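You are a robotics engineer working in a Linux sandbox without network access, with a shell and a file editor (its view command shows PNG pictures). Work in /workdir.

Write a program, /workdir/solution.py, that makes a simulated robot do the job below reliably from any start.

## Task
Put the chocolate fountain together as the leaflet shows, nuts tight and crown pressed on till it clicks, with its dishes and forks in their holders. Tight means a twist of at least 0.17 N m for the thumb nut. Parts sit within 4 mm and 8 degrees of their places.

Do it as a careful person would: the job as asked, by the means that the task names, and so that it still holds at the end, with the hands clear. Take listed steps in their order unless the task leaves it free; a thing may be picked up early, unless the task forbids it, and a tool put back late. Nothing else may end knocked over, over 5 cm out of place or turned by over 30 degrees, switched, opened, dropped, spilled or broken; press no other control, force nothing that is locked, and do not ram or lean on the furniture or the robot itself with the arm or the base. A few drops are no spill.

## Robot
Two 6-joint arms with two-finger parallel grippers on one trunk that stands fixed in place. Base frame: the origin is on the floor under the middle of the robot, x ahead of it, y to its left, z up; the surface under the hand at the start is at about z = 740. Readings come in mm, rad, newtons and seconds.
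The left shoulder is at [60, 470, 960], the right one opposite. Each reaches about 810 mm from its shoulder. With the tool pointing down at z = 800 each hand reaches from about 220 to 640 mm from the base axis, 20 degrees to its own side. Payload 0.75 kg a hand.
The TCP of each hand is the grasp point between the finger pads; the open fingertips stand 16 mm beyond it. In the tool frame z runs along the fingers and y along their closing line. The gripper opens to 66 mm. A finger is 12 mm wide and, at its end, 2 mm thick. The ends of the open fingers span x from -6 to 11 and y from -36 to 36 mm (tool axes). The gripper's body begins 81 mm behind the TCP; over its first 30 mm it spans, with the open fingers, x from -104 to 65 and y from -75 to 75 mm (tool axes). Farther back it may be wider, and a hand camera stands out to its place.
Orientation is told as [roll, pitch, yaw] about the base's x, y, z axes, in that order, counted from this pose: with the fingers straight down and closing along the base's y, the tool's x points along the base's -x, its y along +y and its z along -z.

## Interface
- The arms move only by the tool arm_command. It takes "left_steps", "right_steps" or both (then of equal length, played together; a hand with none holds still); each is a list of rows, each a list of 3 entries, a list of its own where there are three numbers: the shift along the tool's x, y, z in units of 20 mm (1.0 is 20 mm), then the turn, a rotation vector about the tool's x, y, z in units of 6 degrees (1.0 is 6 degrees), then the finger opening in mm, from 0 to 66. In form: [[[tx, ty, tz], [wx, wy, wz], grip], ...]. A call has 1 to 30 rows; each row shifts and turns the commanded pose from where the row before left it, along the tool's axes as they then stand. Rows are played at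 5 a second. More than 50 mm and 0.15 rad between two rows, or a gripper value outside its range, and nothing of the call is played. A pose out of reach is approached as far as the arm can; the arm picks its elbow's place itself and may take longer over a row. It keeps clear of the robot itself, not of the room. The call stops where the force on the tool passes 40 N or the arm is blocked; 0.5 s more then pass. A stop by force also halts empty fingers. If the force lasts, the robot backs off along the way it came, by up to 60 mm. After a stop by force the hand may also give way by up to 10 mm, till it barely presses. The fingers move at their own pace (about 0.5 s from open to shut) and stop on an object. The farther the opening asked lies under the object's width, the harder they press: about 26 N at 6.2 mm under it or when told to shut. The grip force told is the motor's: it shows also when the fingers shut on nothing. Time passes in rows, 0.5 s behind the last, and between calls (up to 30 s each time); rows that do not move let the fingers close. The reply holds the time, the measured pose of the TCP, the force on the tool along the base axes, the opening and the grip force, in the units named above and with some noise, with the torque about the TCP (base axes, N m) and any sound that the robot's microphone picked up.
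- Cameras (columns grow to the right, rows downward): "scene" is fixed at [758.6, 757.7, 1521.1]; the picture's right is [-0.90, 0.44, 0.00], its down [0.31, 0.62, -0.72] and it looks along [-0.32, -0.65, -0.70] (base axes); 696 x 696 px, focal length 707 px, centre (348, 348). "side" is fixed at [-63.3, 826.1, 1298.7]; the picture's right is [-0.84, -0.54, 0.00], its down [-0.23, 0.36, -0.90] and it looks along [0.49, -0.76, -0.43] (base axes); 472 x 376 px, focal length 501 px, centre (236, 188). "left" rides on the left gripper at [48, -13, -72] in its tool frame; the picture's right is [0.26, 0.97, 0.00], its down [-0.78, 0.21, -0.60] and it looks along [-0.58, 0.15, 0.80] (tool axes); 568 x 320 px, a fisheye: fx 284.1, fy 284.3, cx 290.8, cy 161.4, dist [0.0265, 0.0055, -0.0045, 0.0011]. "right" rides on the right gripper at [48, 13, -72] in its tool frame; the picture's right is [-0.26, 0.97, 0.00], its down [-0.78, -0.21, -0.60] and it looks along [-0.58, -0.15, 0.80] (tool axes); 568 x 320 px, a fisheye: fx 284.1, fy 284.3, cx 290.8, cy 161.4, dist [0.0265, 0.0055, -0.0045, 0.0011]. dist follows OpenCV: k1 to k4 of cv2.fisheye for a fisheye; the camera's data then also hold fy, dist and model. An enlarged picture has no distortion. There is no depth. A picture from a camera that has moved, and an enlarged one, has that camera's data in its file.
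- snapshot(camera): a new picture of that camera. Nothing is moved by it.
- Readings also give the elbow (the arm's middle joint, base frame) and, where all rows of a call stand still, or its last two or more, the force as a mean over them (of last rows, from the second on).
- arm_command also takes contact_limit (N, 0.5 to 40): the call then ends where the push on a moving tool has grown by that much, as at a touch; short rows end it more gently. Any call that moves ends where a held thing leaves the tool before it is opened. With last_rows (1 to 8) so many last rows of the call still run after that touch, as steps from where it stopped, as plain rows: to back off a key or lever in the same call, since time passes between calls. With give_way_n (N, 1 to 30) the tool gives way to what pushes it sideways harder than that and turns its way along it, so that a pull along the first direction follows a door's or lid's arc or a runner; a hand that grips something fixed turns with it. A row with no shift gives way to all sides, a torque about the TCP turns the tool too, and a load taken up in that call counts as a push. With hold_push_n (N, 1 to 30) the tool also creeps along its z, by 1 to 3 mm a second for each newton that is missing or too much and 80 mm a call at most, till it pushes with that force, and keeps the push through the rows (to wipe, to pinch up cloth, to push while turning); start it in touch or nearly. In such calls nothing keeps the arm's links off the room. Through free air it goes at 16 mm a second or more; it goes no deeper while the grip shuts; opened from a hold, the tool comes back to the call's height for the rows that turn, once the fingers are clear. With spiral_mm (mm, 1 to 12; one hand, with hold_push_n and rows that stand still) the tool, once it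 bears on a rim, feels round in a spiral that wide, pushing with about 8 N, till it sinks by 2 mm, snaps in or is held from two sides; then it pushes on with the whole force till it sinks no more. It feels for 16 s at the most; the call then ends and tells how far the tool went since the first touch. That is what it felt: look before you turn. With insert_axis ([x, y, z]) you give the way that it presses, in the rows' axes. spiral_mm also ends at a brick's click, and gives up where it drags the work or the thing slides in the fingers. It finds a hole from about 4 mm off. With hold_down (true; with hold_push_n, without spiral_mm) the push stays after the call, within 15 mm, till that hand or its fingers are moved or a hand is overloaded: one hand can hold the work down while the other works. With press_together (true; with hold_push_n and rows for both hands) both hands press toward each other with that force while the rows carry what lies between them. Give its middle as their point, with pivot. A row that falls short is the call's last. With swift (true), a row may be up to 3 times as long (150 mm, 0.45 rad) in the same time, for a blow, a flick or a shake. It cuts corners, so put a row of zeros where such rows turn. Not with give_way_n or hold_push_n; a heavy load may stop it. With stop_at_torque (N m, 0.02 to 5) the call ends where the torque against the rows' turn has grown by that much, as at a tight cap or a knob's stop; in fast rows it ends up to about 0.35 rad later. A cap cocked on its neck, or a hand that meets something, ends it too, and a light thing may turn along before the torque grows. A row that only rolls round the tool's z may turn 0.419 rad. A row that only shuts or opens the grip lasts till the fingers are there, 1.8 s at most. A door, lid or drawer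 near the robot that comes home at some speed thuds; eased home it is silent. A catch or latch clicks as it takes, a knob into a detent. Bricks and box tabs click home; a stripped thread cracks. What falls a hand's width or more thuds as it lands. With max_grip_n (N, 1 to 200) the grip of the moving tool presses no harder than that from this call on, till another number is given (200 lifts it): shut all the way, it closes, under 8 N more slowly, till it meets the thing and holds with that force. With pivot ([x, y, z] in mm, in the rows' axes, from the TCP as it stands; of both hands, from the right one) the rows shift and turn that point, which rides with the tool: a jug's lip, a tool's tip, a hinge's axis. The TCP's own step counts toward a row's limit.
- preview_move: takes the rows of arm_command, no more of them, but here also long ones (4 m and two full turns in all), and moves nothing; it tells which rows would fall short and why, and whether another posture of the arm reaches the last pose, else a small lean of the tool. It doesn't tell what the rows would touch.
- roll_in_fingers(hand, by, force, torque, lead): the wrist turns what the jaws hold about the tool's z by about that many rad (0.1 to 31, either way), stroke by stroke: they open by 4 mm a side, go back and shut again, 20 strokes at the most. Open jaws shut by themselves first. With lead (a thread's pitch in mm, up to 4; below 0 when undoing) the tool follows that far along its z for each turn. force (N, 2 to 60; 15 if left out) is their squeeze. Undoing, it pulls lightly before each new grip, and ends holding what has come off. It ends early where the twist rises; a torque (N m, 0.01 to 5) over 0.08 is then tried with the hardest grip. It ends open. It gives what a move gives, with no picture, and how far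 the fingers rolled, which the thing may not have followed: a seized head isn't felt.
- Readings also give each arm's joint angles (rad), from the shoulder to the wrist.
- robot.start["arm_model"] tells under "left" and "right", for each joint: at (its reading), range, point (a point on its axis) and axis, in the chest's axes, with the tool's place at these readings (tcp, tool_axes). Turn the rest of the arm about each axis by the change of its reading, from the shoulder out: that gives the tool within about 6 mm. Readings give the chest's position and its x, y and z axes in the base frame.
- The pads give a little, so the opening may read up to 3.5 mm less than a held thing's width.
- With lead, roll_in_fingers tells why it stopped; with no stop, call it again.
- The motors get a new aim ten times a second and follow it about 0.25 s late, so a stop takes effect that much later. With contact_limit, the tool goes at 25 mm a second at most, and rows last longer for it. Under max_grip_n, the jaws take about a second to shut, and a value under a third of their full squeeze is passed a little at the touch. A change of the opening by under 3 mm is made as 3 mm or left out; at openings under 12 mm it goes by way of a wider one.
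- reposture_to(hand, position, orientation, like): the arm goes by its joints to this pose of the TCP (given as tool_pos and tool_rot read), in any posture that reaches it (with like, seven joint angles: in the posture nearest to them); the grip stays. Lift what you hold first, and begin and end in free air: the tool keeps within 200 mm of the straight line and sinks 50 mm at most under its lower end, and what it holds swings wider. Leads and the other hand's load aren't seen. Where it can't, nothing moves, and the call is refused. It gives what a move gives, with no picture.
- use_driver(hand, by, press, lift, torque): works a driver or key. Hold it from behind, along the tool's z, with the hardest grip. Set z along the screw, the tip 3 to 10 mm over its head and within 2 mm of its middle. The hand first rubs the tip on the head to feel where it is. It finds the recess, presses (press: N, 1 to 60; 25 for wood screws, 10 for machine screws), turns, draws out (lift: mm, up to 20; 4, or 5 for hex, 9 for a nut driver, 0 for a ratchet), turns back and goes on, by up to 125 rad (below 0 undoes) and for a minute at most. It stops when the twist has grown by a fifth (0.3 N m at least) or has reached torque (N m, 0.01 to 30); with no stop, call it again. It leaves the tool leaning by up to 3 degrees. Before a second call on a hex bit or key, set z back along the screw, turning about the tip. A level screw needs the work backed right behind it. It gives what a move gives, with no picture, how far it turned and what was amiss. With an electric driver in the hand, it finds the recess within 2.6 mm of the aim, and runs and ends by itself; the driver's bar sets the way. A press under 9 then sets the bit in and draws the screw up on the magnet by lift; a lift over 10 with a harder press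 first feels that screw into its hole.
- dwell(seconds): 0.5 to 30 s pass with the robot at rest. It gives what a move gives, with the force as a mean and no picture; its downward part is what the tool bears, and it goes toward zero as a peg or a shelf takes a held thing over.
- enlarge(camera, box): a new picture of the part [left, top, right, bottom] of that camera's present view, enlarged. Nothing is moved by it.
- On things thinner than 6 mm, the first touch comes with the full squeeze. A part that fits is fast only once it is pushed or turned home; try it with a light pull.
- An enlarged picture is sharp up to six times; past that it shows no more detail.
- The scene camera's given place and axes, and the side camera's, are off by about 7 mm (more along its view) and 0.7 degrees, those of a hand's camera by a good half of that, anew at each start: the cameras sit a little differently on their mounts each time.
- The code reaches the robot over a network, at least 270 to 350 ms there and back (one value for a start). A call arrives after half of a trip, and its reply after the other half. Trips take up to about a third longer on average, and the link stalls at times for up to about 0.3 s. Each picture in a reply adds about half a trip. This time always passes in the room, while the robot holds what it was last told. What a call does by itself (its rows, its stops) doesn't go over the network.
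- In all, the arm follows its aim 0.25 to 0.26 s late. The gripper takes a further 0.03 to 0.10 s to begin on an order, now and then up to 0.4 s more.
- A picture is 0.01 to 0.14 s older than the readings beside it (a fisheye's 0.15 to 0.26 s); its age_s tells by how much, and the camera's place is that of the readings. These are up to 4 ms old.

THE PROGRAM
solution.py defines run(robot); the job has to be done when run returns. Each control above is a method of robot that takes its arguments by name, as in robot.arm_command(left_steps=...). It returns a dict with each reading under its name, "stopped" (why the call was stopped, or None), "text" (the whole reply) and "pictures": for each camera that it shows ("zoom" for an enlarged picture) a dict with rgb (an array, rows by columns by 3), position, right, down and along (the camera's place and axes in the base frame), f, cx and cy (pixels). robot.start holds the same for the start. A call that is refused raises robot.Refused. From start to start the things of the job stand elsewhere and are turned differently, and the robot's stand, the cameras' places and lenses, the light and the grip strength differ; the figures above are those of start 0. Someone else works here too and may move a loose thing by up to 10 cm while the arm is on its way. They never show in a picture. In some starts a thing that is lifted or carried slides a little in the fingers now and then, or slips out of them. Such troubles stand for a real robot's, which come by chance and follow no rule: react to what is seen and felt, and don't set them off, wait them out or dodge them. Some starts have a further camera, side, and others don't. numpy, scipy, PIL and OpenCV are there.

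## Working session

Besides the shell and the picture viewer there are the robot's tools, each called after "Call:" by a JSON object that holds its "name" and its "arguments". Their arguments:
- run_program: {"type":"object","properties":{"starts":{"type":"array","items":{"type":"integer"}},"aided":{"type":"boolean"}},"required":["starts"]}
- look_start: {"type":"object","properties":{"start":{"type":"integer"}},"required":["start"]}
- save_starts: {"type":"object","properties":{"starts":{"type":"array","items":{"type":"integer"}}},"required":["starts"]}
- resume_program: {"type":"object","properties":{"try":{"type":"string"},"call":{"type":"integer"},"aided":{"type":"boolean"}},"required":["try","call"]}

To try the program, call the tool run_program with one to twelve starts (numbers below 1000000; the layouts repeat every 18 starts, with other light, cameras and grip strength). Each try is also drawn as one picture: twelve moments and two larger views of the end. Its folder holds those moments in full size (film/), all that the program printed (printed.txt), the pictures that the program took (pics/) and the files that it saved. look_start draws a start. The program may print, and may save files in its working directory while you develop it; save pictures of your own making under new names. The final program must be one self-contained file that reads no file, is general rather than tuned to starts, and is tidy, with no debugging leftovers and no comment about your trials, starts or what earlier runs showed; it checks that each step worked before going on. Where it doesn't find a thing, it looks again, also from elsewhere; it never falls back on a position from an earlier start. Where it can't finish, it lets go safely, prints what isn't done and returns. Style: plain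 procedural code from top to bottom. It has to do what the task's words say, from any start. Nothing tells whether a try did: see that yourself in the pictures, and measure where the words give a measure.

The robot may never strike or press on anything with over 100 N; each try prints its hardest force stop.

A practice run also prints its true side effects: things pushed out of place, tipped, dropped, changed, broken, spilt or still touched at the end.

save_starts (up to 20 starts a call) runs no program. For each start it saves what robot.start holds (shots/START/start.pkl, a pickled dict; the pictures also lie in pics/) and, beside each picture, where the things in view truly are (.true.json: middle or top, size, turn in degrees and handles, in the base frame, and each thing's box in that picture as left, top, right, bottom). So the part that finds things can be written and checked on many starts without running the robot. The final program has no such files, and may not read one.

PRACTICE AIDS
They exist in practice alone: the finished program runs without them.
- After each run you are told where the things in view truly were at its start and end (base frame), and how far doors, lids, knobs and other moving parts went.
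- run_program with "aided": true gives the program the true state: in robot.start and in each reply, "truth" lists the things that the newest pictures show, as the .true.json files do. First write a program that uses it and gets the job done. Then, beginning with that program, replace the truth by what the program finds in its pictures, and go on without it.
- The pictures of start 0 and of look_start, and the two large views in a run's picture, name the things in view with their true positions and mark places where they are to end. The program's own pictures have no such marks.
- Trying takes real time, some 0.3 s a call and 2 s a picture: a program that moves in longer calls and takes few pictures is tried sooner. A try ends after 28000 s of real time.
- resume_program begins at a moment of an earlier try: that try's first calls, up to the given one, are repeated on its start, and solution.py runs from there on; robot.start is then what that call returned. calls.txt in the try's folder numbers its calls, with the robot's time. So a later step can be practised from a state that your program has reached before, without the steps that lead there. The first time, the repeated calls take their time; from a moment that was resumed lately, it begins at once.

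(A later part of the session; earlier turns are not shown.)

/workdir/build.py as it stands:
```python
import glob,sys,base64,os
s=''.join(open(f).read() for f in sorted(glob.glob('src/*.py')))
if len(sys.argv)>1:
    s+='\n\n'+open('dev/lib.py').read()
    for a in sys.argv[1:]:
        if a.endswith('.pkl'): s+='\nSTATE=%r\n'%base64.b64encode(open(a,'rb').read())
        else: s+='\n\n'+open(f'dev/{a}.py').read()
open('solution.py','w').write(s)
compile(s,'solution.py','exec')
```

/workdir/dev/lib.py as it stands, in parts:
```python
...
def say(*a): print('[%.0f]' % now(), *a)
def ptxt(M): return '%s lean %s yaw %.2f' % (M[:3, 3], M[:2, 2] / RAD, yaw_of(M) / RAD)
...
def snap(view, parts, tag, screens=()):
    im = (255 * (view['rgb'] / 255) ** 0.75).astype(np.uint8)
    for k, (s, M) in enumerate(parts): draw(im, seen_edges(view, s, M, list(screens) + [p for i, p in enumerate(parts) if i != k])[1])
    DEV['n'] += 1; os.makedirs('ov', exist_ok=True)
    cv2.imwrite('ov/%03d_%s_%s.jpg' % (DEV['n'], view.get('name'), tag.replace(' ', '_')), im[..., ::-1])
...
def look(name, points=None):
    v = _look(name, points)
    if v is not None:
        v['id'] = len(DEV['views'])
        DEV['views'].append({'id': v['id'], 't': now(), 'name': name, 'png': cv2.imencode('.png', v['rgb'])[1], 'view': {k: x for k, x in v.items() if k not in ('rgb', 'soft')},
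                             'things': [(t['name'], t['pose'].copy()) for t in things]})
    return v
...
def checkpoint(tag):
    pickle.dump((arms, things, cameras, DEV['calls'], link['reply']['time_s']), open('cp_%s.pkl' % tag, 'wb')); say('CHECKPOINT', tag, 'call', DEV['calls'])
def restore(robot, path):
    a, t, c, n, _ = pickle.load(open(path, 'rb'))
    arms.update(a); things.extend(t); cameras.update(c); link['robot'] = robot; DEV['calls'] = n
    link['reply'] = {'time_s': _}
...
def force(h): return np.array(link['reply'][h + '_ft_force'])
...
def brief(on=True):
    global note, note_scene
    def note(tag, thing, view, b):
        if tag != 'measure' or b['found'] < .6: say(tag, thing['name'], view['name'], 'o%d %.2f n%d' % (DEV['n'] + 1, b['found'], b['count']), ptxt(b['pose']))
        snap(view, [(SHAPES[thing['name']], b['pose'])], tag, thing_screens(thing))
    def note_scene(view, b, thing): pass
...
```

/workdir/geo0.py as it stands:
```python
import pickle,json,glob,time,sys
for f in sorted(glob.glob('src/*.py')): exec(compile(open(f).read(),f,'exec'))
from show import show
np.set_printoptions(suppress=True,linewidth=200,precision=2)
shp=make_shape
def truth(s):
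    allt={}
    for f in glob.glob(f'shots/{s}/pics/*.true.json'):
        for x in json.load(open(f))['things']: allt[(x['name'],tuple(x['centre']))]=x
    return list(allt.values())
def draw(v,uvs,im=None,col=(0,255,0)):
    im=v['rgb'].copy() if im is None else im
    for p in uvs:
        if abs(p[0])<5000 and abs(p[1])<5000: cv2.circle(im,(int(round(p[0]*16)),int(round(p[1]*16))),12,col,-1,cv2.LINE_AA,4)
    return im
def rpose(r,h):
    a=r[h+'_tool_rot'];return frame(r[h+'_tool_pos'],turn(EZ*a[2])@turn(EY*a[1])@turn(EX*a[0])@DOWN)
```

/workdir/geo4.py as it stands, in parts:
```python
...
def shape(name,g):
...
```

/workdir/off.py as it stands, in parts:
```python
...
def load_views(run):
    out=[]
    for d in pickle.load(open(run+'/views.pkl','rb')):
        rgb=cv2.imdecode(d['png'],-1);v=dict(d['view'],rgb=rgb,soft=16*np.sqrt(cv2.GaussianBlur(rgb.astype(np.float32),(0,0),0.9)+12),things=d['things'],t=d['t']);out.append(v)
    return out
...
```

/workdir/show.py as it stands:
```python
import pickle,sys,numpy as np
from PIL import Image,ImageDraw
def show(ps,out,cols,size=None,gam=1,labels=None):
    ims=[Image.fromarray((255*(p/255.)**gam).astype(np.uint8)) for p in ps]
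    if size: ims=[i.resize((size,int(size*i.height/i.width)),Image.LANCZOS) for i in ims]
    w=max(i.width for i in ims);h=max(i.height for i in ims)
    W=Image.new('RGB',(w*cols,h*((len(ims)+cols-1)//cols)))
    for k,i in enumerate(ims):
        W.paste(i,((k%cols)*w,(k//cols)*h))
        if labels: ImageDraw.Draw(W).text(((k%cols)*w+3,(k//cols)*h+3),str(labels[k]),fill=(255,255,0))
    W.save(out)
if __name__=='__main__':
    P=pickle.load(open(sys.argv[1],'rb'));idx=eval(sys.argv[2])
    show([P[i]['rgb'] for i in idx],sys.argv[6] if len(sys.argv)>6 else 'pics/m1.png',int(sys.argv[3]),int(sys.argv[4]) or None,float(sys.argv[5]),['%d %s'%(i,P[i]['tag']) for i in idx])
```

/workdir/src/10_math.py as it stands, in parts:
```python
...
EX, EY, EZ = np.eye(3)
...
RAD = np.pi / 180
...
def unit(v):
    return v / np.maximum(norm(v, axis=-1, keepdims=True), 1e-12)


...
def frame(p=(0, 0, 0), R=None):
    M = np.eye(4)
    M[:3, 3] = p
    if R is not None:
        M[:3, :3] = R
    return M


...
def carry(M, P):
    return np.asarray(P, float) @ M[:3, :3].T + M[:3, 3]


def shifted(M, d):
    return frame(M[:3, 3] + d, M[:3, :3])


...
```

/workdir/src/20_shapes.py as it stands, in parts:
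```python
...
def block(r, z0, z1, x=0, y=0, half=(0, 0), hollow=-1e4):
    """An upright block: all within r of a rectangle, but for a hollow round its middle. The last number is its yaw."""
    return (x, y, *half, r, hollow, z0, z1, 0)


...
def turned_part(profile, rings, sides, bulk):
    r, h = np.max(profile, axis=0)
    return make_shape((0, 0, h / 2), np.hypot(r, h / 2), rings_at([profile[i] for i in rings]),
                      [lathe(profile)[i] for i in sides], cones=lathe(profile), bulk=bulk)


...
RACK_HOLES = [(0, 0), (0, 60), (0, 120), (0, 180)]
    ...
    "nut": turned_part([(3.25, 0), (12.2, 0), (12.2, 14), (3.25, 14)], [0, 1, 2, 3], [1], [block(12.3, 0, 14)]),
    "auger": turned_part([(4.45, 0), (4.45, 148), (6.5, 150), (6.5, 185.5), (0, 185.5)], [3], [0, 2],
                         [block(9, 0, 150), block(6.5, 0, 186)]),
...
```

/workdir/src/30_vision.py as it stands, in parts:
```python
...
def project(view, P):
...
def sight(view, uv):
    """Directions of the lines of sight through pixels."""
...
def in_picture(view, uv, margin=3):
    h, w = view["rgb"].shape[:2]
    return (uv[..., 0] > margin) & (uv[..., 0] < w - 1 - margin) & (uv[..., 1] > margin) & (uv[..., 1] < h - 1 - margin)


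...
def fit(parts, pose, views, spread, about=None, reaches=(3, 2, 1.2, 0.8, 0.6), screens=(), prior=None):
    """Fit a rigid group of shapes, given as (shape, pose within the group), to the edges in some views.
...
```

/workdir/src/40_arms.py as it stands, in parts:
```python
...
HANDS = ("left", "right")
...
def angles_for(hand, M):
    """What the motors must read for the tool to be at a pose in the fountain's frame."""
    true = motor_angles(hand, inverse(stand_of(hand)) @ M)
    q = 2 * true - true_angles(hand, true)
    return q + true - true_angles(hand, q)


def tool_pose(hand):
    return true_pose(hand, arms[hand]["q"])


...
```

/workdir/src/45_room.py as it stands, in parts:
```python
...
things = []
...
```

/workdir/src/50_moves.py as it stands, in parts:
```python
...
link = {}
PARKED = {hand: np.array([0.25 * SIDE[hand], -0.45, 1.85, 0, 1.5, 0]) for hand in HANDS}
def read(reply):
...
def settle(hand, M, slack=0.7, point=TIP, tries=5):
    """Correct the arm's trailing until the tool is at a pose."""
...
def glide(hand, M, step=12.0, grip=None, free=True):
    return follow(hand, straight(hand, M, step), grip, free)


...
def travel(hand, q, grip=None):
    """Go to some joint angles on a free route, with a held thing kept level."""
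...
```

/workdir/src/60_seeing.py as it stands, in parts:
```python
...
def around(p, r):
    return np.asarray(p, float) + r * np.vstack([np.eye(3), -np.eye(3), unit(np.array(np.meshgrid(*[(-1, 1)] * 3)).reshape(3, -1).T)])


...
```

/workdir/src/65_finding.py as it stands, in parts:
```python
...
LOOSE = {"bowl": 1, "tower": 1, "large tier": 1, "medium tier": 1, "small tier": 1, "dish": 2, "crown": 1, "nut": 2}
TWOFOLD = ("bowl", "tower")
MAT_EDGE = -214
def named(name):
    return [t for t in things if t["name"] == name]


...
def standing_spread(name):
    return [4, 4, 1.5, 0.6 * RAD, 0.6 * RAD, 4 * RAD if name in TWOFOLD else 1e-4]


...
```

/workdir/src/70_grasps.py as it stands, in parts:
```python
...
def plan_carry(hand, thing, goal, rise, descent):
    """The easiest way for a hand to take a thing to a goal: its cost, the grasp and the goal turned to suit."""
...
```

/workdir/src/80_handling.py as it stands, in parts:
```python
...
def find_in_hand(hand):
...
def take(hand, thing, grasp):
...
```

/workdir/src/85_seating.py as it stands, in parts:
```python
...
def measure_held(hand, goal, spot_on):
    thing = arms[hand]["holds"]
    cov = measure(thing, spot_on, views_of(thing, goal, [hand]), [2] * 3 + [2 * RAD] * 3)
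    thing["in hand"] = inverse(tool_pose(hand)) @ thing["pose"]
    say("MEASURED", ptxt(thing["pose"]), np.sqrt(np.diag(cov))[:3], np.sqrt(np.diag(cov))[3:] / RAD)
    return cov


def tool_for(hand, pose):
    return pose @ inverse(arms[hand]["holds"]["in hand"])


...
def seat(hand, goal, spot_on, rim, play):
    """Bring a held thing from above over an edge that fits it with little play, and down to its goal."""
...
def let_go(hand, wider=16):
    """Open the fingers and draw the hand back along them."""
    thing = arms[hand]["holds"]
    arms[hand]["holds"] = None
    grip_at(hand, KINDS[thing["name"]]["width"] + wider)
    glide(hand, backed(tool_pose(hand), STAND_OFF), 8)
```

View /workdir/start0/pics/000_scene.png

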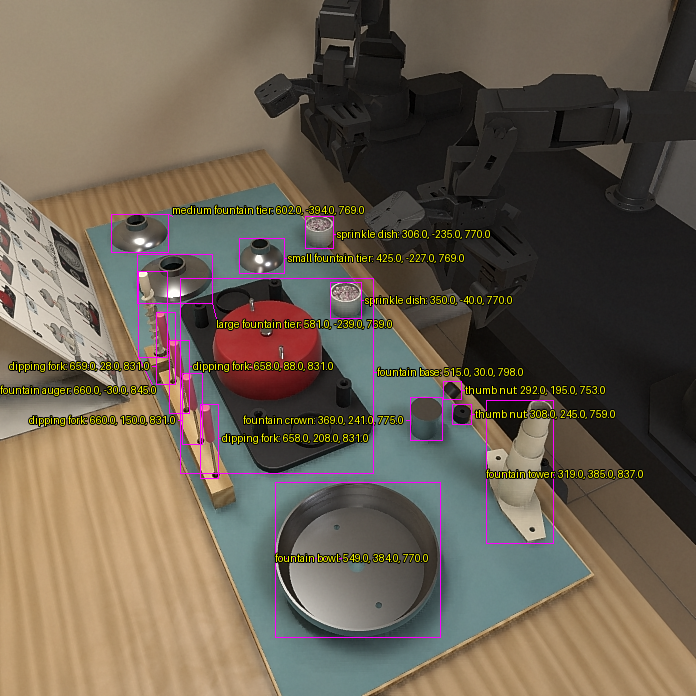

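```bash
cd /workdir && ls; ls runs; cat off.py t4.py | head -150; python3 -c "
import json
d=json.load(open('shots/0/pics/'+[f for f in __import__('os').listdir('shots/0/pics') if 'scene' in f and 'true' in f][0]))
for t in d['things']: print({k:v for k,v in t.items() if k!='box'})
print([k for k in d])
"
```

```text
G.json
G_out.json
an1.py
build.py
cams0.pkl
cams4.pkl
deta.pkl
detb.pkl
dev
exp
f1.py
f2.py
f3.py
f4.py
f5.py
f6.py
geo0.py
geo1.py
geo2.py
geo3.py
geo4.py
geo5.py
k1.py
k2.py
k3.py
k4.py
k5.py
k6.py
kin0.pkl
mont.py
o1
o2
off.py
ovs.py
pics
plot.py
runs
shots
show.py
solution.py
src
start0
survey.py
t1.py
t10.py
t2.py
t3.py
t4.py
t5.py
t6.py
t7.py
t8.py
t9.py
002_start1
003_start1
004_start0
005_start0
005_start5
006_start0
007_start0
007_start15
007_start3
008_start0
009_start0
010_start0
011_start0
012_start1
012_start11
012_start12
012_start13
012_start17
012_start3
012_start6
012_start8
012_start9
013_start0
014_start0
015_start0
016_start0
017_start0
018_start0
019_start0
# offline helpers: fake calibrated arms
exec(open('geo0.py').read())
def fake(base=(515,30)):
    for hand in HANDS:
        m=frame([48.4,-13.1*SIDE[hand],-72.5],turn(np.array([-31.14,-23.87,72.47] if hand=='left' else [-25.83,-33.38,100.84])*RAD))
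        arms[hand]={"stand":frame((-base[0],-base[1],-752)),"errors":np.zeros(22),"cov":np.diag(ERROR_SPREAD**2),"grip":66.,"holds":None,"mount":m,"q":PARKED[hand],"width":66.,
        "sag": np.array([0, -0.026, -0.012, 0, 0, 0]), "rub": np.array([0.003, 0.021, 0.011, 0.003, 0.003, 0.003])}
    things.clear();things.extend({"name": name, "pose": frame(p), "landmark": True} for name, p in (("base", (0, 0, 0)), ("rack", (145, 0, 0))))
NAMES = {'fountain bowl': 'bowl', 'fountain tower': 'tower', 'fountain auger': 'auger', 'large fountain tier': 'large tier', 'medium fountain tier': 'medium tier',
         'small fountain tier': 'small tier', 'sprinkle dish': 'dish', 'dipping fork': 'fork', 'thumb nut': 'nut', 'fountain crown': 'crown'}
def layout(s):
    T=truth(s);B=np.array([x['centre'] for x in T if x['name']=='fountain base'][0],float);B[2]=752;fake(B[:2])
    for x in T:
        if x['name'] in NAMES:
            p=np.array(x['centre'])-B;p[2]=0 if p[0]>-214 else -12
            things.append({'name':NAMES[x['name']],'pose':upright(p,(x['yaw']+90)*RAD)})
def load_views(run):
    out=[]
    for d in pickle.load(open(run+'/views.pkl','rb')):
        rgb=cv2.imdecode(d['png'],-1);v=dict(d['view'],rgb=rgb,soft=16*np.sqrt(cv2.GaussianBlur(rgb.astype(np.float32),(0,0),0.9)+12),things=d['things'],t=d['t']);out.append(v)
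    return out
def overlay(v,parts,screens=(),gam=.75):
    im=(255*(v['rgb']/255)**gam).astype(np.uint8)
    for k,(s,M) in enumerate(parts): draw(v,seen_edges(v,s,M,list(screens)+[p for i,p in enumerate(parts) if i!=k])[1],im)
    return im
exec(open('off.py').read())
for s in eval(sys.argv[1]):
    layout(s)
    st=[('bowl',(0,0,70),40,35),('tower',(0,0,73),40,40),('nut',(0,56,78),40,40),('nut',(0,-56,78),40,40),('auger',(0,0,75),55,180),('large tier',(0,0,115),40,160),('medium tier',(0,0,151),40,125),('small tier',(0,0,187),40,90),('crown',(0,0,230),40,45),('dish',(0,152,12),40,40),('dish',(0,-152,12),40,40)]+[('fork',(*p,12),45,55) for p in SOCKETS]
    for n,g,rise,des in st:
        c=[t for t in named(n) if not t.get('done')];t=sorted(c,key=lambda t:-t['pose'][1,3])[0];o='%d %-11s %s'%(s,n,t['pose'][:2,3])
        t0=time.time()
        for h in HANDS:
            cost,gr,goal=plan_carry(h,t,frame(g),rise,des)
            if gr is None:o+=' | %s -'%h[0];continue
            hd=lambda M:np.arctan2(-M[0,1],M[1,1])/RAD
            o+=' | %s %.2f tilt %.0f head %.0f->%.0f q %s'%(h[0],cost,np.arccos(-gr[2,2])/RAD,hd(t['pose']@gr),hd(goal@gr),angles_for(h,goal@gr))
        print(o,'%.1fs'%(time.time()-t0));t['pose']=frame(g);t['done']=1
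{'name': 'fountain bowl', 'centre': [549.0, 384.0, 770.0], 'size': [191.0, 191.0, 36.0], 'yaw': 89.0, 'tilt': 0, 'foot_top_z': [752.0, 788.0]}
{'name': 'fountain tower', 'centre': [319.0, 385.0, 837.0], 'size': [140.0, 52.0, 170.0], 'yaw': -104.0, 'tilt': 0, 'foot_top_z': [752.0, 922.0]}
{'name': 'fountain auger', 'centre': [660.0, -30.0, 845.0], 'size': [18.0, 18.0, 186.0], 'yaw': -90.0, 'tilt': 0, 'foot_top_z': [752.0, 938.0]}
{'name': 'large fountain tier', 'centre': [581.0, -239.0, 769.0], 'size': [128.0, 128.0, 34.0], 'yaw': -93.0, 'tilt': 0, 'foot_top_z': [752.0, 786.0]}
{'name': 'medium fountain tier', 'centre': [602.0, -394.0, 769.0], 'size': [104.0, 104.0, 34.0], 'yaw': -155.0, 'tilt': 0, 'foot_top_z': [752.0, 786.0]}
{'name': 'small fountain tier', 'centre': [425.0, -227.0, 769.0], 'size': [80.0, 80.0, 34.0], 'yaw': 113.0, 'tilt': 0, 'foot_top_z': [752.0, 786.0]}
{'name': 'sprinkle dish', 'centre': [350.0, -40.0, 770.0], 'size': [51.0, 51.0, 36.0], 'yaw': -90.0, 'tilt': 0, 'foot_top_z': [752.0, 788.0]}
{'name': 'sprinkle dish', 'centre': [306.0, -235.0, 770.0], 'size': [51.0, 51.0, 36.0], 'yaw': 94.0, 'tilt': 0, 'foot_top_z': [752.0, 788.0]}
{'name': 'dipping fork', 'centre': [658.0, 208.0, 831.0], 'size': [12.0, 12.0, 158.0], 'yaw': -90.0, 'tilt': 2, 'foot_top_z': [752.0, 910.0]}
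{'name': 'dipping fork', 'centre': [660.0, 150.0, 831.0], 'size': [12.0, 12.0, 158.0], 'yaw': -90.0, 'tilt': 0, 'foot_top_z': [752.0, 910.0]}
{'name': 'dipping fork', 'centre': [658.0, 88.0, 831.0], 'size': [12.0, 12.0, 158.0], 'yaw': -90.0, 'tilt': 2, 'foot_top_z': [752.0, 910.0]}
{'name': 'dipping fork', 'centre': [659.0, 28.0, 831.0], 'size': [12.0, 12.0, 158.0], 'yaw': -90.0, 'tilt': 2, 'foot_top_z': [752.0, 910.0]}
{'name': 'thumb nut', 'centre': [292.0, 195.0, 753.0], 'size': [25.0, 25.0, 14.0], 'yaw': 79.0, 'tilt': 45, 'foot_top_z': [738.0, 769.0]}
{'name': 'thumb nut', 'centre': [308.0, 245.0, 759.0], 'size': [25.0, 25.0, 14.0], 'yaw': -57.0, 'tilt': 0, 'foot_top_z': [752.0, 766.0]}
{'name': 'fountain crown', 'centre': [369.0, 241.0, 775.0], 'size': [43.0, 43.0, 46.0], 'yaw': -37.0, 'tilt': 0, 'foot_top_z': [752.0, 798.0]}
{'name': 'fountain base', 'centre': [515.0, 30.0, 798.0], 'size': [380.0, 176.0, 92.0], 'yaw': -90.0, 'tilt': 0, 'foot_top_z': [752.0, 844.0]}
['time_s', 'things']
```

```bash
cd /workdir && ls pics | head -80; ls exp; cat ovs.py; cat runs/019_start0/printed.txt | tail -30
```

```text
all0.png
all1.png
all2.png
m1.png
m2.png
m3.png
p.png
e1.py
e2.py
e3.py
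k0.py
import sys,glob,cv2,os
from show import show
run=sorted(glob.glob('runs/%s*'%sys.argv[1]))[0] if sys.argv[1]!='-' else sorted(glob.glob('runs/*'))[-1]
fs=sorted(glob.glob(run+'/ov/*.jpg'))
if len(sys.argv)<3: print(*[os.path.basename(f) for f in fs]);sys.exit()
idx=list(eval(sys.argv[2]));fs=[f for i in idx for f in fs if int(os.path.basename(f)[:3])==i]
show([cv2.imread(f)[...,::-1] for f in fs],'pics/m1.png',int(sys.argv[3]),int(sys.argv[4]) if len(sys.argv)>4 else None,1,[os.path.basename(f)[:-4] for f in fs])
[512]   grip -70.4 [ 0.26 55.82 83.89] 24.0 25.6 tz 0.06 [ 0.19  0.02 -0.04] [  7.52  -6.5  -12.48] [(838.0, 18.0)] 
[518] 0 -109.7 [ 0.36 55.73 83.75] 24.0 26.0 tz -0.08 [-0.08  0.08  0.07] [  4.93 -11.81   2.71] [(837.0, -21.0)] 
[526]   grip -69.9 [ 0.95 54.76 84.  ] 23.8 25.7 tz -0.02 [-0.07  0.14 -0.08] [11.52 -7.82 -7.89] [(837.0, -18.0)] 
[531] 1 -110.1 [ 0.04 55.05 83.66] 23.5 25.8 tz -0.02 [ 0.02  0.16 -0.08] [  2.87 -11.86  -4.86] [(837.0, -59.0)] 
[537]   grip -70.1 [ 0.65 55.29 82.09] 23.5 26.1 tz 0.12 [ 0.12 -0.21  0.02] [ 14.13  -2.09 -19.66] [(837.0, -58.0)] 
[541] 2 -109.8 [ 0.19 55.38 81.86] 23.5 26.1 tz 0.02 [-0.21 -0.1   0.09] [ 1.94 -2.   -4.24] [(837.0, -98.0)] 
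[548]   grip -70.3 [ 0.59 55.01 81.7 ] 24.0 26.0 tz 0.03 [-0.04 -0.19  0.07] [ 10.99   0.02 -19.64] [(837.0, -98.0)] 
[552] 3 -110.0 [ 0.01 55.31 81.54] 24.0 26.2 tz 0.06 [-0.08  0.1  -0.11] [ 1.72 -9.25 -5.5 ] [(837.0, -137.0)] 
[558]   grip -70.0 [ 0.51 55.55 82.39] 23.8 25.6 tz 0.07 [ 0.02 -0.26  0.09] [  5.32  -4.4  -11.5 ] [(837.0, -137.0)] 
[562] 4 -109.9 [ 0.6  55.63 82.14] 23.8 25.8 tz -0.01 [-0.21 -0.11  0.13] [  0.24 -12.5   -2.06] [(837.0, -177.0)] 
[568]   grip -70.0 [ 0.52 55.29 82.09] 23.3 26.1 tz 0.08 [-0.04 -0.18  0.01] [ 14.97  -0.01 -19.16] [(837.0, -176.0)] 
[572] 5 -108.7 [ 0.32 54.8  81.86] 23.5 25.5 tz -0.25 [-0.18 -0.06  0.38] [ 6.91 -7.55 18.06] [(837.0, 149.0)] 
[582]   grip -70.0 [ 0.2  56.27 82.28] 23.5 26.1 tz 0.03 [-0.12 -0.18  0.05] [  5.74  -3.95 -12.37] [(837.0, 149.0)] 
[586] 6 -108.9 [-0.45 53.83 81.76] 23.3 26.2 tz -0.24 [ 0.06 -0.03  0.29] [ 6.3  -5.56 16.52] [(837.0, 147.0)] 
[592]   grip -70.1 [ 0.68 55.22 82.29] 23.8 26.5 tz 0.04 [ 0.03 -0.13  0.04] [ 10.83  -4.53 -15.21] [(837.0, 147.0)] 
[596] 7 -109.1 [-0.11 54.07 81.76] 23.3 26.2 tz -0.22 [-0.09 -0.08  0.34] [ 2.72 -7.68 15.76] [(837.0, 146.0)] 
[602]   grip -70.2 [ 0.64 55.14 81.69] 23.8 25.8 tz 0.02 [-0.04 -0.15  0.06] [ 10.02  -0.92 -17.91] [(837.0, 146.0)] 
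[606] 8 -109.4 [-0.64 53.33 81.26] 23.3 25.9 tz -0.21 [0.09 0.3  0.04] [  4.66 -10.19  11.89] [(837.0, 146.0)] 
[612]   grip -69.9 [ 0.8  55.15 81.7 ] 23.8 25.7 tz 0.09 [-0.14  0.05 -0.17] [ 5.11 -1.07 -7.29] [(837.0, 146.0)] 
[616] 9 -109.4 [-0.45 53.61 81.16] 23.3 26.0 tz -0.06 [ 0.01 -0.19  0.19] [  6.83 -10.     9.77] [(837.0, 144.0)] 
```

```bash
cd /workdir && python3 - <<'E'
import re
s=open('src/65_finding.py').read()
s=s.replace('''    return [4, 4, 1.5, 0.6 * RAD, 0.6 * RAD, 4 * RAD if name in TWOFOLD else 1e-4]''','''    lean = 2.5 * RAD if name in SLENDER else 0.6 * RAD
    return [4, 4, 1.5, lean, lean, 4 * RAD if name in TWOFOLD else 1e-4]''')
s=s.replace('''TWOFOLD = ("bowl", "tower")''','''TWOFOLD, SLENDER = ("bowl", "tower"), ("auger", "fork")''')
open('src/65_finding.py','w').write(s)
E
cat > dev/d6.py <<'E'
def tru(name):
    return [{k:v for k,v in x.items() if k not in('box','name','size')} for x in link['reply'].get('truth',[]) if name in x['name']]
def main(robot):
    restore(robot,'/workdir/runs/015_start0/cp_tower1.pkl');brief()
    print([(t['name'],t['pose'][:3,3]) for t in things])
    if not named('auger'):
        things.append({'name':'auger','pose':frame((145,-60,0))})
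        things.extend({'name':'fork','pose':frame((145,y,0))} for _,y in RACK_HOLES)
    travel('left',PARKED['left'])
    h='right';t=named('auger')[0]
    tw=named('tower')[0]['pose']
    cost,gr,goal=plan_carry(h,t,frame(carry(tw,(0,0,2))),55,180);say(cost)
    w=take(h,t,gr);say('width',w,tru('auger'))
    glide(h,shifted(tool_pose(h),EZ*55),6,free=False);say(tru('auger'),force(h))
    find_in_hand(h)
    travel(h,angles_for(h,tool_for(h,shifted(goal,EZ*185))))
    sp=np.zeros(3)
    for k in range(2):
        settle(h,tool_for(h,shifted(goal,EZ*176)),1.5,carry(t['in hand'],sp),2)
        measure_held(h,goal,sp);say(tru('auger'))
    checkpoint('aug0')
    settle(h,tool_for(h,shifted(goal,EZ*172)),1,carry(t['in hand'],sp),2)
    for z in (160,140,100,60,30,15,8,3,-3,-8):
        glide(h,tool_for(h,shifted(goal,EZ*z)),5,free=False);say(z,ptxt(t['pose']),force(h),tru('auger'))
    measure_held(h,goal,np.array([0,0,180.]))
    let_go(h);say(tru('auger'))
    v=look(h,around((0,0,250),40));snap(v,[],'top');v=look('scene',around((0,0,250),40));snap(v,[],'top')
    checkpoint('aug1')
E
python3 build.py d6
```

```text
(no output)
```

Call:
{"name": "resume_program", "arguments": {"try": "runs/015_start0", "call": 111, "aided": true}}

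```text
start 0: the program ran to its end; ended at 289 s after 39 calls; force stops 0; side effects: none; picture: runs/020_start0/film.png
truly, at the start (base frame, mm): fountain bowl middle [549.0, 384.0, 770.0], turned 89.0 degrees; fountain tower middle [319.0, 385.0, 837.0], turned -104.0 degrees; fountain auger middle [660.0, -30.0, 845.0], turned -90.0 degrees; large fountain tier middle [581.0, -239.0, 769.0], turned -93.0 degrees; medium fountain tier middle [602.0, -394.0, 769.0], turned -155.0 degrees; small fountain tier middle [425.0, -227.0, 769.0], turned 113.0 degrees; sprinkle dish middle [350.0, -40.0, 770.0], turned -90.0 degrees; sprinkle dish middle [306.0, -235.0, 770.0], turned 94.0 degrees; dipping fork middle [658.0, 208.0, 831.0], turned -90.0 degrees; dipping fork middle [660.0, 150.0, 831.0], turned -90.0 degrees; dipping fork middle [658.0, 88.0, 831.0], turned -90.0 degrees; dipping fork middle [659.0, 28.0, 831.0], turned -90.0 degrees; thumb nut middle [292.0, 195.0, 753.0], turned 79.0 degrees; thumb nut middle [308.0, 245.0, 759.0], turned -57.0 degrees; fountain crown middle [369.0, 241.0, 775.0], turned -37.0 degrees; fountain base middle [515.0, 30.0, 798.0], turned -90.0 degrees
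truly, at the end (base frame, mm): fountain bowl middle [516.0, 29.0, 840.0], turned 90.0 degrees; fountain tower middle [516.0, 29.0, 910.0], turned -90.0 degrees; fountain auger middle [517.0, 30.0, 921.0], turned -75.0 degrees; large fountain tier middle [581.0, -239.0, 769.0], turned -93.0 degrees; medium fountain tier middle [602.0, -394.0, 769.0], turned -155.0 degrees; small fountain tier middle [425.0, -227.0, 769.0], turned 113.0 degrees; sprinkle dish middle [350.0, -40.0, 770.0], turned -90.0 degrees; sprinkle dish middle [306.0, -235.0, 770.0], turned 94.0 degrees; dipping fork middle [659.0, 208.0, 831.0], turned -90.0 degrees; dipping fork middle [660.0, 150.0, 831.0], turned -90.0 degrees; dipping fork middle [659.0, 88.0, 831.0], turned -90.0 degrees; dipping fork middle [659.0, 28.0, 831.0], turned -90.0 degrees; thumb nut middle [291.0, 195.0, 753.0], turned 79.0 degrees; thumb nut middle [308.0, 245.0, 759.0], turned -57.0 degrees; fountain crown middle [369.0, 241.0, 775.0], turned -37.0 degrees; fountain base middle [515.0, 30.0, 798.0], turned -90.0 degrees
.42] yaw 15.36
[248] MEASURED [  1.34   0.39 248.92] lean [-0.5  -1.16] yaw 15.30 [0.33 0.67 0.59] [0.35 0.18 1.3 ]
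[248] [{'centre': [516.0, 30.0, 1095.0], 'yaw': -74.0, 'tilt': 1, 'foot_top_z': [1002.0, 1188.0]}]
[253] measure auger scene o7 0.53 n76 [ -0.71  -0.31 261.45] lean [-0.61 -0.34] yaw 15.13
[253] MEASURED [ -0.52   0.33 261.37] lean [-0.58 -0.55] yaw 15.15 [0.33 0.67 0.59] [0.36 0.18 1.31]
[253] [{'centre': [514.0, 31.0, 1107.0], 'yaw': -75.0, 'tilt': 0, 'foot_top_z': [1014.0, 1200.0]}]
[253] CHECKPOINT aug0 call 131
[260] 160 [  0.99  -0.74 235.53] lean [-0.2  -0.03] yaw 14.93 [1.  0.2 0.5] [{'centre': [516.0, 30.0, 1081.0], 'yaw': -75.0, 'tilt': 1, 'foot_top_z': [988.0, 1174.0]}]
[262] 140 [  0.88  -1.34 213.43] lean [-0.12  0.1 ] yaw 14.98 [1.6 0.9 0.2] [{'centre': [516.0, 30.0, 1059.0], 'yaw': -75.0, 'tilt': 1, 'foot_top_z': [966.0, 1152.0]}]
[266] 100 [ -0.12  -1.17 170.78] lean [0.22 0.17] yaw 15.04 [-1.4 -0.5 -1.8] [{'centre': [515.0, 30.0, 1017.0], 'yaw': -75.0, 'tilt': 1, 'foot_top_z': [923.0, 1110.0]}]
[269] 60 [  1.32  -1.58 133.9 ] lean [-0.1   0.23] yaw 14.89 [0.8 0.3 0.3] [{'centre': [516.0, 30.0, 980.0], 'yaw': -75.0, 'tilt': 0, 'foot_top_z': [886.0, 1073.0]}]
[272] 30 [  0.67  -2.22 103.75] lean [0.02 0.23] yaw 14.50 [0.1 1.  0.4] [{'centre': [515.0, 29.0, 949.0], 'yaw': -75.0, 'tilt': 0, 'foot_top_z': [856.0, 1043.0]}]
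[274] 15 [ 0.68 -1.11 88.33] lean [0.04 0.12] yaw 14.64 [ 0.5  0.1 -0.6] [{'centre': [515.0, 30.0, 934.0], 'yaw': -75.0, 'tilt': 0, 'foot_top_z': [841.0, 1027.0]}]
[276] 8 [ 2.04 -1.54 81.53] lean [-0.11  0.2 ] yaw 14.68 [ 1.4  0.3 -1.3] [{'centre': [516.0, 30.0, 927.0], 'yaw': -75.0, 'tilt': 0, 'foot_top_z': [834.0, 1020.0]}]
[277] 3 [ 2.55 -1.15 78.93] lean [-0.39 -0.01] yaw 14.73 [2.1 1.8 0.4] [{'centre': [517.0, 30.0, 924.0], 'yaw': -75.0, 'tilt': 0, 'foot_top_z': [831.0, 1017.0]}]
[279] -3 [ 3.31  0.39 75.65] lean [-0.48 -0.29] yaw 14.64 [2.7 2.6 2.1] [{'centre': [517.0, 30.0, 921.0], 'yaw': -75.0, 'tilt': 0, 'foot_top_z': [828.0, 1014.0]}]
[281] -8 [ 1.79  0.96 75.44] lean [-0.34 -0.64] yaw 14.74 [1.1 0.7 0.9] [{'centre': [516.0, 30.0, 921.0], 'yaw': -75.0, 'tilt': 0, 'foot_top_z': [828.0, 1014.0]}]
[281] measure auger side o12 0.49 n4 [ 1.63  0.94 74.92] lean [-0.16 -0.48] yaw 14.74
[281] MEASURED [ 2.47  0.92 76.55] lean [-0.49 -0.07] yaw 14.73 [0.27 0.61 0.35] [0.82 0.63 1.46]
[288] [{'centre': [517.0, 30.0, 921.0], 'yaw': -75.0, 'tilt': 0, 'foot_top_z': [828.0, 1014.0]}]
[288] CHECKPOINT aug1 call 150
```

```bash
cd /workdir && python3 ovs.py 020 && python3 ovs.py 020 "[1,2,3,5,6,11,13,14,15]" 3 400; head -20 runs/020_start0/printed.txt | cut -c1-300
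```

```text
001_right_close.jpg 002_right_close.jpg 003_right_held.jpg 004_scene_measure.jpg 005_right_measure.jpg 006_side_measure.jpg 007_scene_measure.jpg 008_right_measure.jpg 009_side_measure.jpg 010_scene_measure.jpg 011_right_measure.jpg 012_side_measure.jpg 013_right_top.jpg 014_scene_top.jpg
[('base', array([0., 0., 0.])), ('rack', array([145.,   0.,   0.])), ('tower', array([ 0.93, -0.31, 73.16])), ('auger', array([145., -60.,   0.])), ('large tier', array([  66., -269.,    0.])), ('medium tier', array([  87., -424.,    0.])), ('small tier', array([ -90., -257.,    0.])), ('dish', arra
[221] 4.563840486632292
[228] close auger right o1 0.76 n79 [152.2  -49.96   1.33] lean [-0.9  -0.91] yaw -0.01
[231] close auger right o2 0.78 n87 [148.83 -55.05   1.45] lean [-0.65 -0.64] yaw -0.00
[236] miss [-0.89 -0.43  0.59]
[237] width 11.2 [{'centre': [660.0, -30.0, 845.0], 'yaw': -90.0, 'tilt': 0, 'foot_top_z': [752.0, 938.0]}]
[240] [{'centre': [660.0, -31.0, 905.0], 'yaw': -90.0, 'tilt': 0, 'foot_top_z': [812.0, 998.0]}] [-5.  -2.8 -1.1]
[240] held auger right o3 0.75 n72 [145.59 -60.33  61.21] lean [0.07 0.41] yaw -0.09
[248] measure auger scene o4 0.51 n76 [  1.32   0.35 250.68] lean [-0.05  0.09] yaw 15.36
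[248] measure auger side o6 0.57 n40 [  0.85   0.89 250.85] lean [-0.86 -0.42] yaw 15.36
[248] MEASURED [  1.34   0.39 248.92] lean [-0.5  -1.16] yaw 15.30 [0.33 0.67 0.59] [0.35 0.18 1.3 ]
[248] [{'centre': [516.0, 30.0, 1095.0], 'yaw': -74.0, 'tilt': 1, 'foot_top_z': [1002.0, 1188.0]}]
[253] measure auger scene o7 0.53 n76 [ -0.71  -0.31 261.45] lean [-0.61 -0.34] yaw 15.13
[253] MEASURED [ -0.52   0.33 261.37] lean [-0.58 -0.55] yaw 15.15 [0.33 0.67 0.59] [0.36 0.18 1.31]
[253] [{'centre': [514.0, 31.0, 1107.0], 'yaw': -75.0, 'tilt': 0, 'foot_top_z': [1014.0, 1200.0]}]
[253] CHECKPOINT aug0 call 131
[260] 160 [  0.99  -0.74 235.53] lean [-0.2  -0.03] yaw 14.93 [1.  0.2 0.5] [{'centre': [516.0, 30.0, 1081.0], 'yaw': -75.0, 'tilt': 1, 'foot_top_z': [988.0, 1174.0]}]
[262] 140 [  0.88  -1.34 213.43] lean [-0.12  0.1 ] yaw 14.98 [1.6 0.9 0.2] [{'centre': [516.0, 30.0, 1059.0], 'yaw': -75.0, 'tilt': 1, 'foot_top_z': [966.0, 1152.0]}]
[266] 100 [ -0.12  -1.17 170.78] lean [0.22 0.17] yaw 15.04 [-1.4 -0.5 -1.8] [{'centre': [515.0, 30.0, 1017.0], 'yaw': -75.0, 'tilt': 1, 'foot_top_z': [923.0, 1110.0]}]
[269] 60 [  1.32  -1.58 133.9 ] lean [-0.1   0.23] yaw 14.89 [0.8 0.3 0.3] [{'centre': [516.0, 30.0, 980.0], 'yaw': -75.0, 'tilt': 0, 'foot_top_z': [886.0, 1073.0]}]
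```

View /workdir/pics/m1.png

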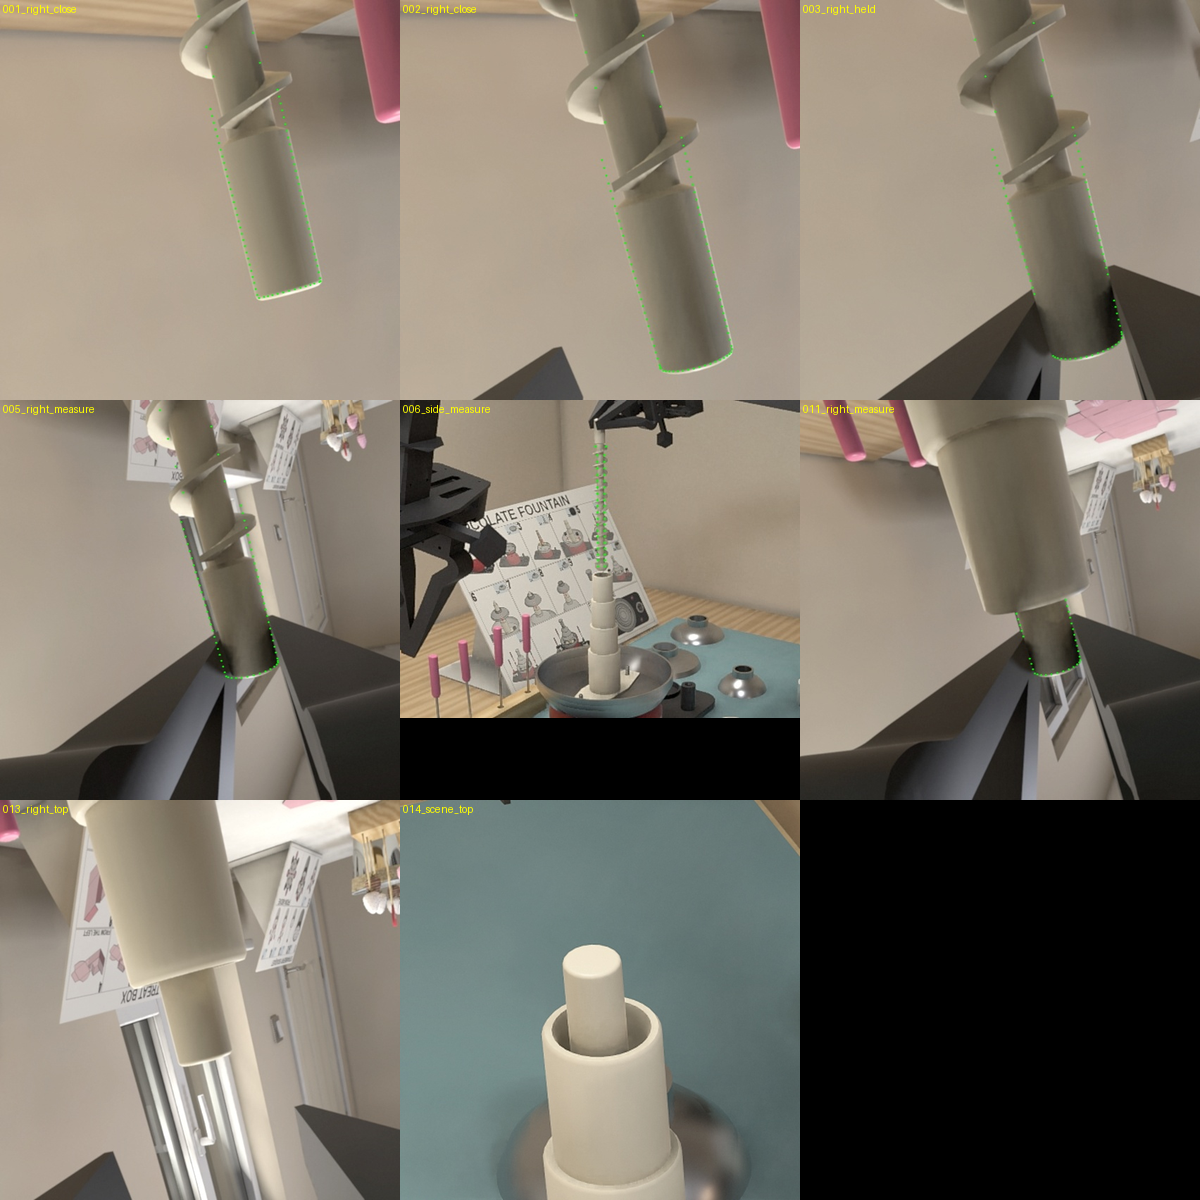

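```bash
cd /workdir && cat > t11.py <<'E'
exec(open('off.py').read())
from show import show
V=load_views('runs/020_start0')
def rz(v,uv,c):
    d=sight(v,np.array(uv,float));e=v['pose'][:3,3]
    t=-((e-c)[:2]@d[:2])/(d[:2]@d[:2]);p=e+t*d
    return np.cross(unit(d*[1,1,0]),(p-c)*[1,1,0])[2].round(2),p[2].round(1)
for r,z0 in ((6.5,150),(6.2,156),(6,156),(5.8,156)):
  S=turned_part([(4.0, 0), (4.0, z0-1), (r, z0), (r, 185.7), (0, 185.7)], [2,3], [2],[block(9, 0, 150), block(6.5, 0, 186)])
  for v in V[:2]:
    f=fit([(S,np.eye(4))],frame((145,-60,0)),[v],[4,4,1.5,.03,.03,1e-4],reaches=(3,2,1,.6,.4));print(r,z0,f['found'],carry(f['pose'],[0,0,175]),f['pose'][:2,2]/RAD)
W=load_views('runs/010_start0')
ims=[]
for v in W:
    if v['name'] in HANDS and v['rgb'].shape[0]>400:
        uv=project(v,np.array([0,0,75.]))
        if in_picture(v,uv,50):
            u,w=uv.astype(int);ims.append(cv2.resize(v['rgb'][w-40:w+40,u-40:u+40],None,fx=4,fy=4,interpolation=cv2.INTER_CUBIC))
show(ims[:8],'pics/m1.png',4,320,1)
E
python3 t11.py; ls runs/00[2-7]*/pics | head -60
```

```text
6.5 150 0.6129045862226594 [145.45 -58.99 175.51] [0.08 0.43]
6.5 150 0.6577044820276988 [146.6  -57.37 176.03] [0.34 0.57]
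6.2 156 0.699755767520064 [144.43 -60.08 175.48] [-0.18  0.17]
6.2 156 0.7445819817312493 [143.66 -61.28 174.79] [-0.2  -0.16]
6 156 0.7077556655917614 [141.73 -64.02 175.27] [-0.66 -0.52]
6 156 0.7402172317403235 [142.16 -63.26 174.21] [-0.31 -0.48]
5.8 156 0.6806109610590334 [139.34 -67.51 175.73] [-1.03 -1.17]
5.8 156 0.5792211379140056 [141.19 -64.43 173.86] [-0.39 -1.1 ]
runs/002_start1/pics:
000_left.json
000_left.png
000_right.json
000_right.png
000_scene.json
000_scene.png
000_side.json
000_side.png

runs/003_start1/pics:
000_left.json
000_left.png
000_right.json
000_right.png
000_scene.json
000_scene.png
000_side.json
000_side.png
001_zoom.json
001_zoom.png
002_zoom.json
002_zoom.png
003_zoom.json
003_zoom.png
004_zoom.json
004_zoom.png
005_zoom.json
005_zoom.png
006_zoom.json
006_zoom.png
007_zoom.json
007_zoom.png
008_zoom.json
008_zoom.png
009_zoom.json
009_zoom.png
010_zoom.json
010_zoom.png
011_right.json
011_right.png

runs/004_start0/pics:
000_left.json
000_left.png
000_right.json
000_right.png
000_scene.json
000_scene.png
000_side.json
000_side.png

runs/005_start0/pics:
000_left.json
000_left.png
000_right.json
000_right.png
000_scene.json
000_scene.png
000_side.json
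```

View /workdir/pics/m1.png

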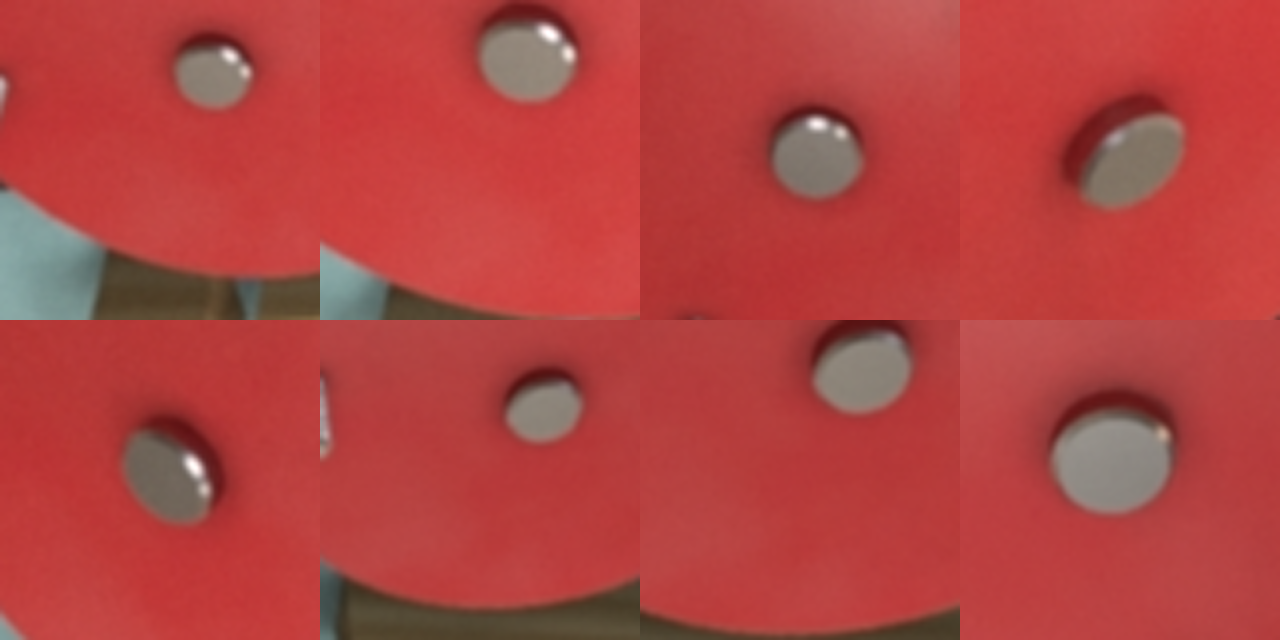

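```bash
cd /workdir && python3 - <<'E'
s=open('src/20_shapes.py').read()
s=s.replace('''turned_part([(4.45, 0), (4.45, 148), (6.5, 150), (6.5, 185.5), (0, 185.5)], [3], [0, 2],''','''turned_part([(4.45, 0), (4.45, 155), (6.35, 156.3), (6.35, 185.6), (0, 185.6)], [2, 3], [0, 2],''')
open('src/20_shapes.py','w').write(s)
E
cat >> dev/lib.py <<'E'
def tru(name):
    return [(x['centre'], x['yaw'], x['tilt'], x['foot_top_z']) for x in link['reply'].get('truth',[]) if name in x['name']]
E
cat > dev/d6.py <<'E'
def main(robot):
    restore(robot,'/workdir/runs/020_start0/cp_aug1.pkl');brief()
    h='right'
    tw=named('tower')[0]['pose']
    for name,z,rim in (('large tier',42,36),('medium tier',78,36),('small tier',114,34)):
        t=named(name)[0];key=name.split()[0]
        cost,gr,goal=plan_carry(h,t,frame(carry(tw,(0,0,z))),40,275-73-z);say(name,cost)
        w=take(h,t,gr);say('width',w,tru(key))
        glide(h,shifted(tool_pose(h),EZ*40),6,free=False);say(tru(key),force(h))
        find_in_hand(h)
        travel(h,angles_for(h,tool_for(h,shifted(goal,EZ*(275-73-z)))))
        sp=np.array([0,0,22.])
        measure_held(h,goal,sp);say(tru(key))
        if rim+7<200-73-z: 
            glide(h,tool_for(h,shifted(goal,EZ*(rim+7))),8)
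        try: seat(h,goal,sp,rim,.55)
        except Trouble as e: say(e)
        say(tru(key))
        let_go(h);say(tru(key))
        checkpoint(key)
E
python3 build.py d6
```

```text
(no output)
```

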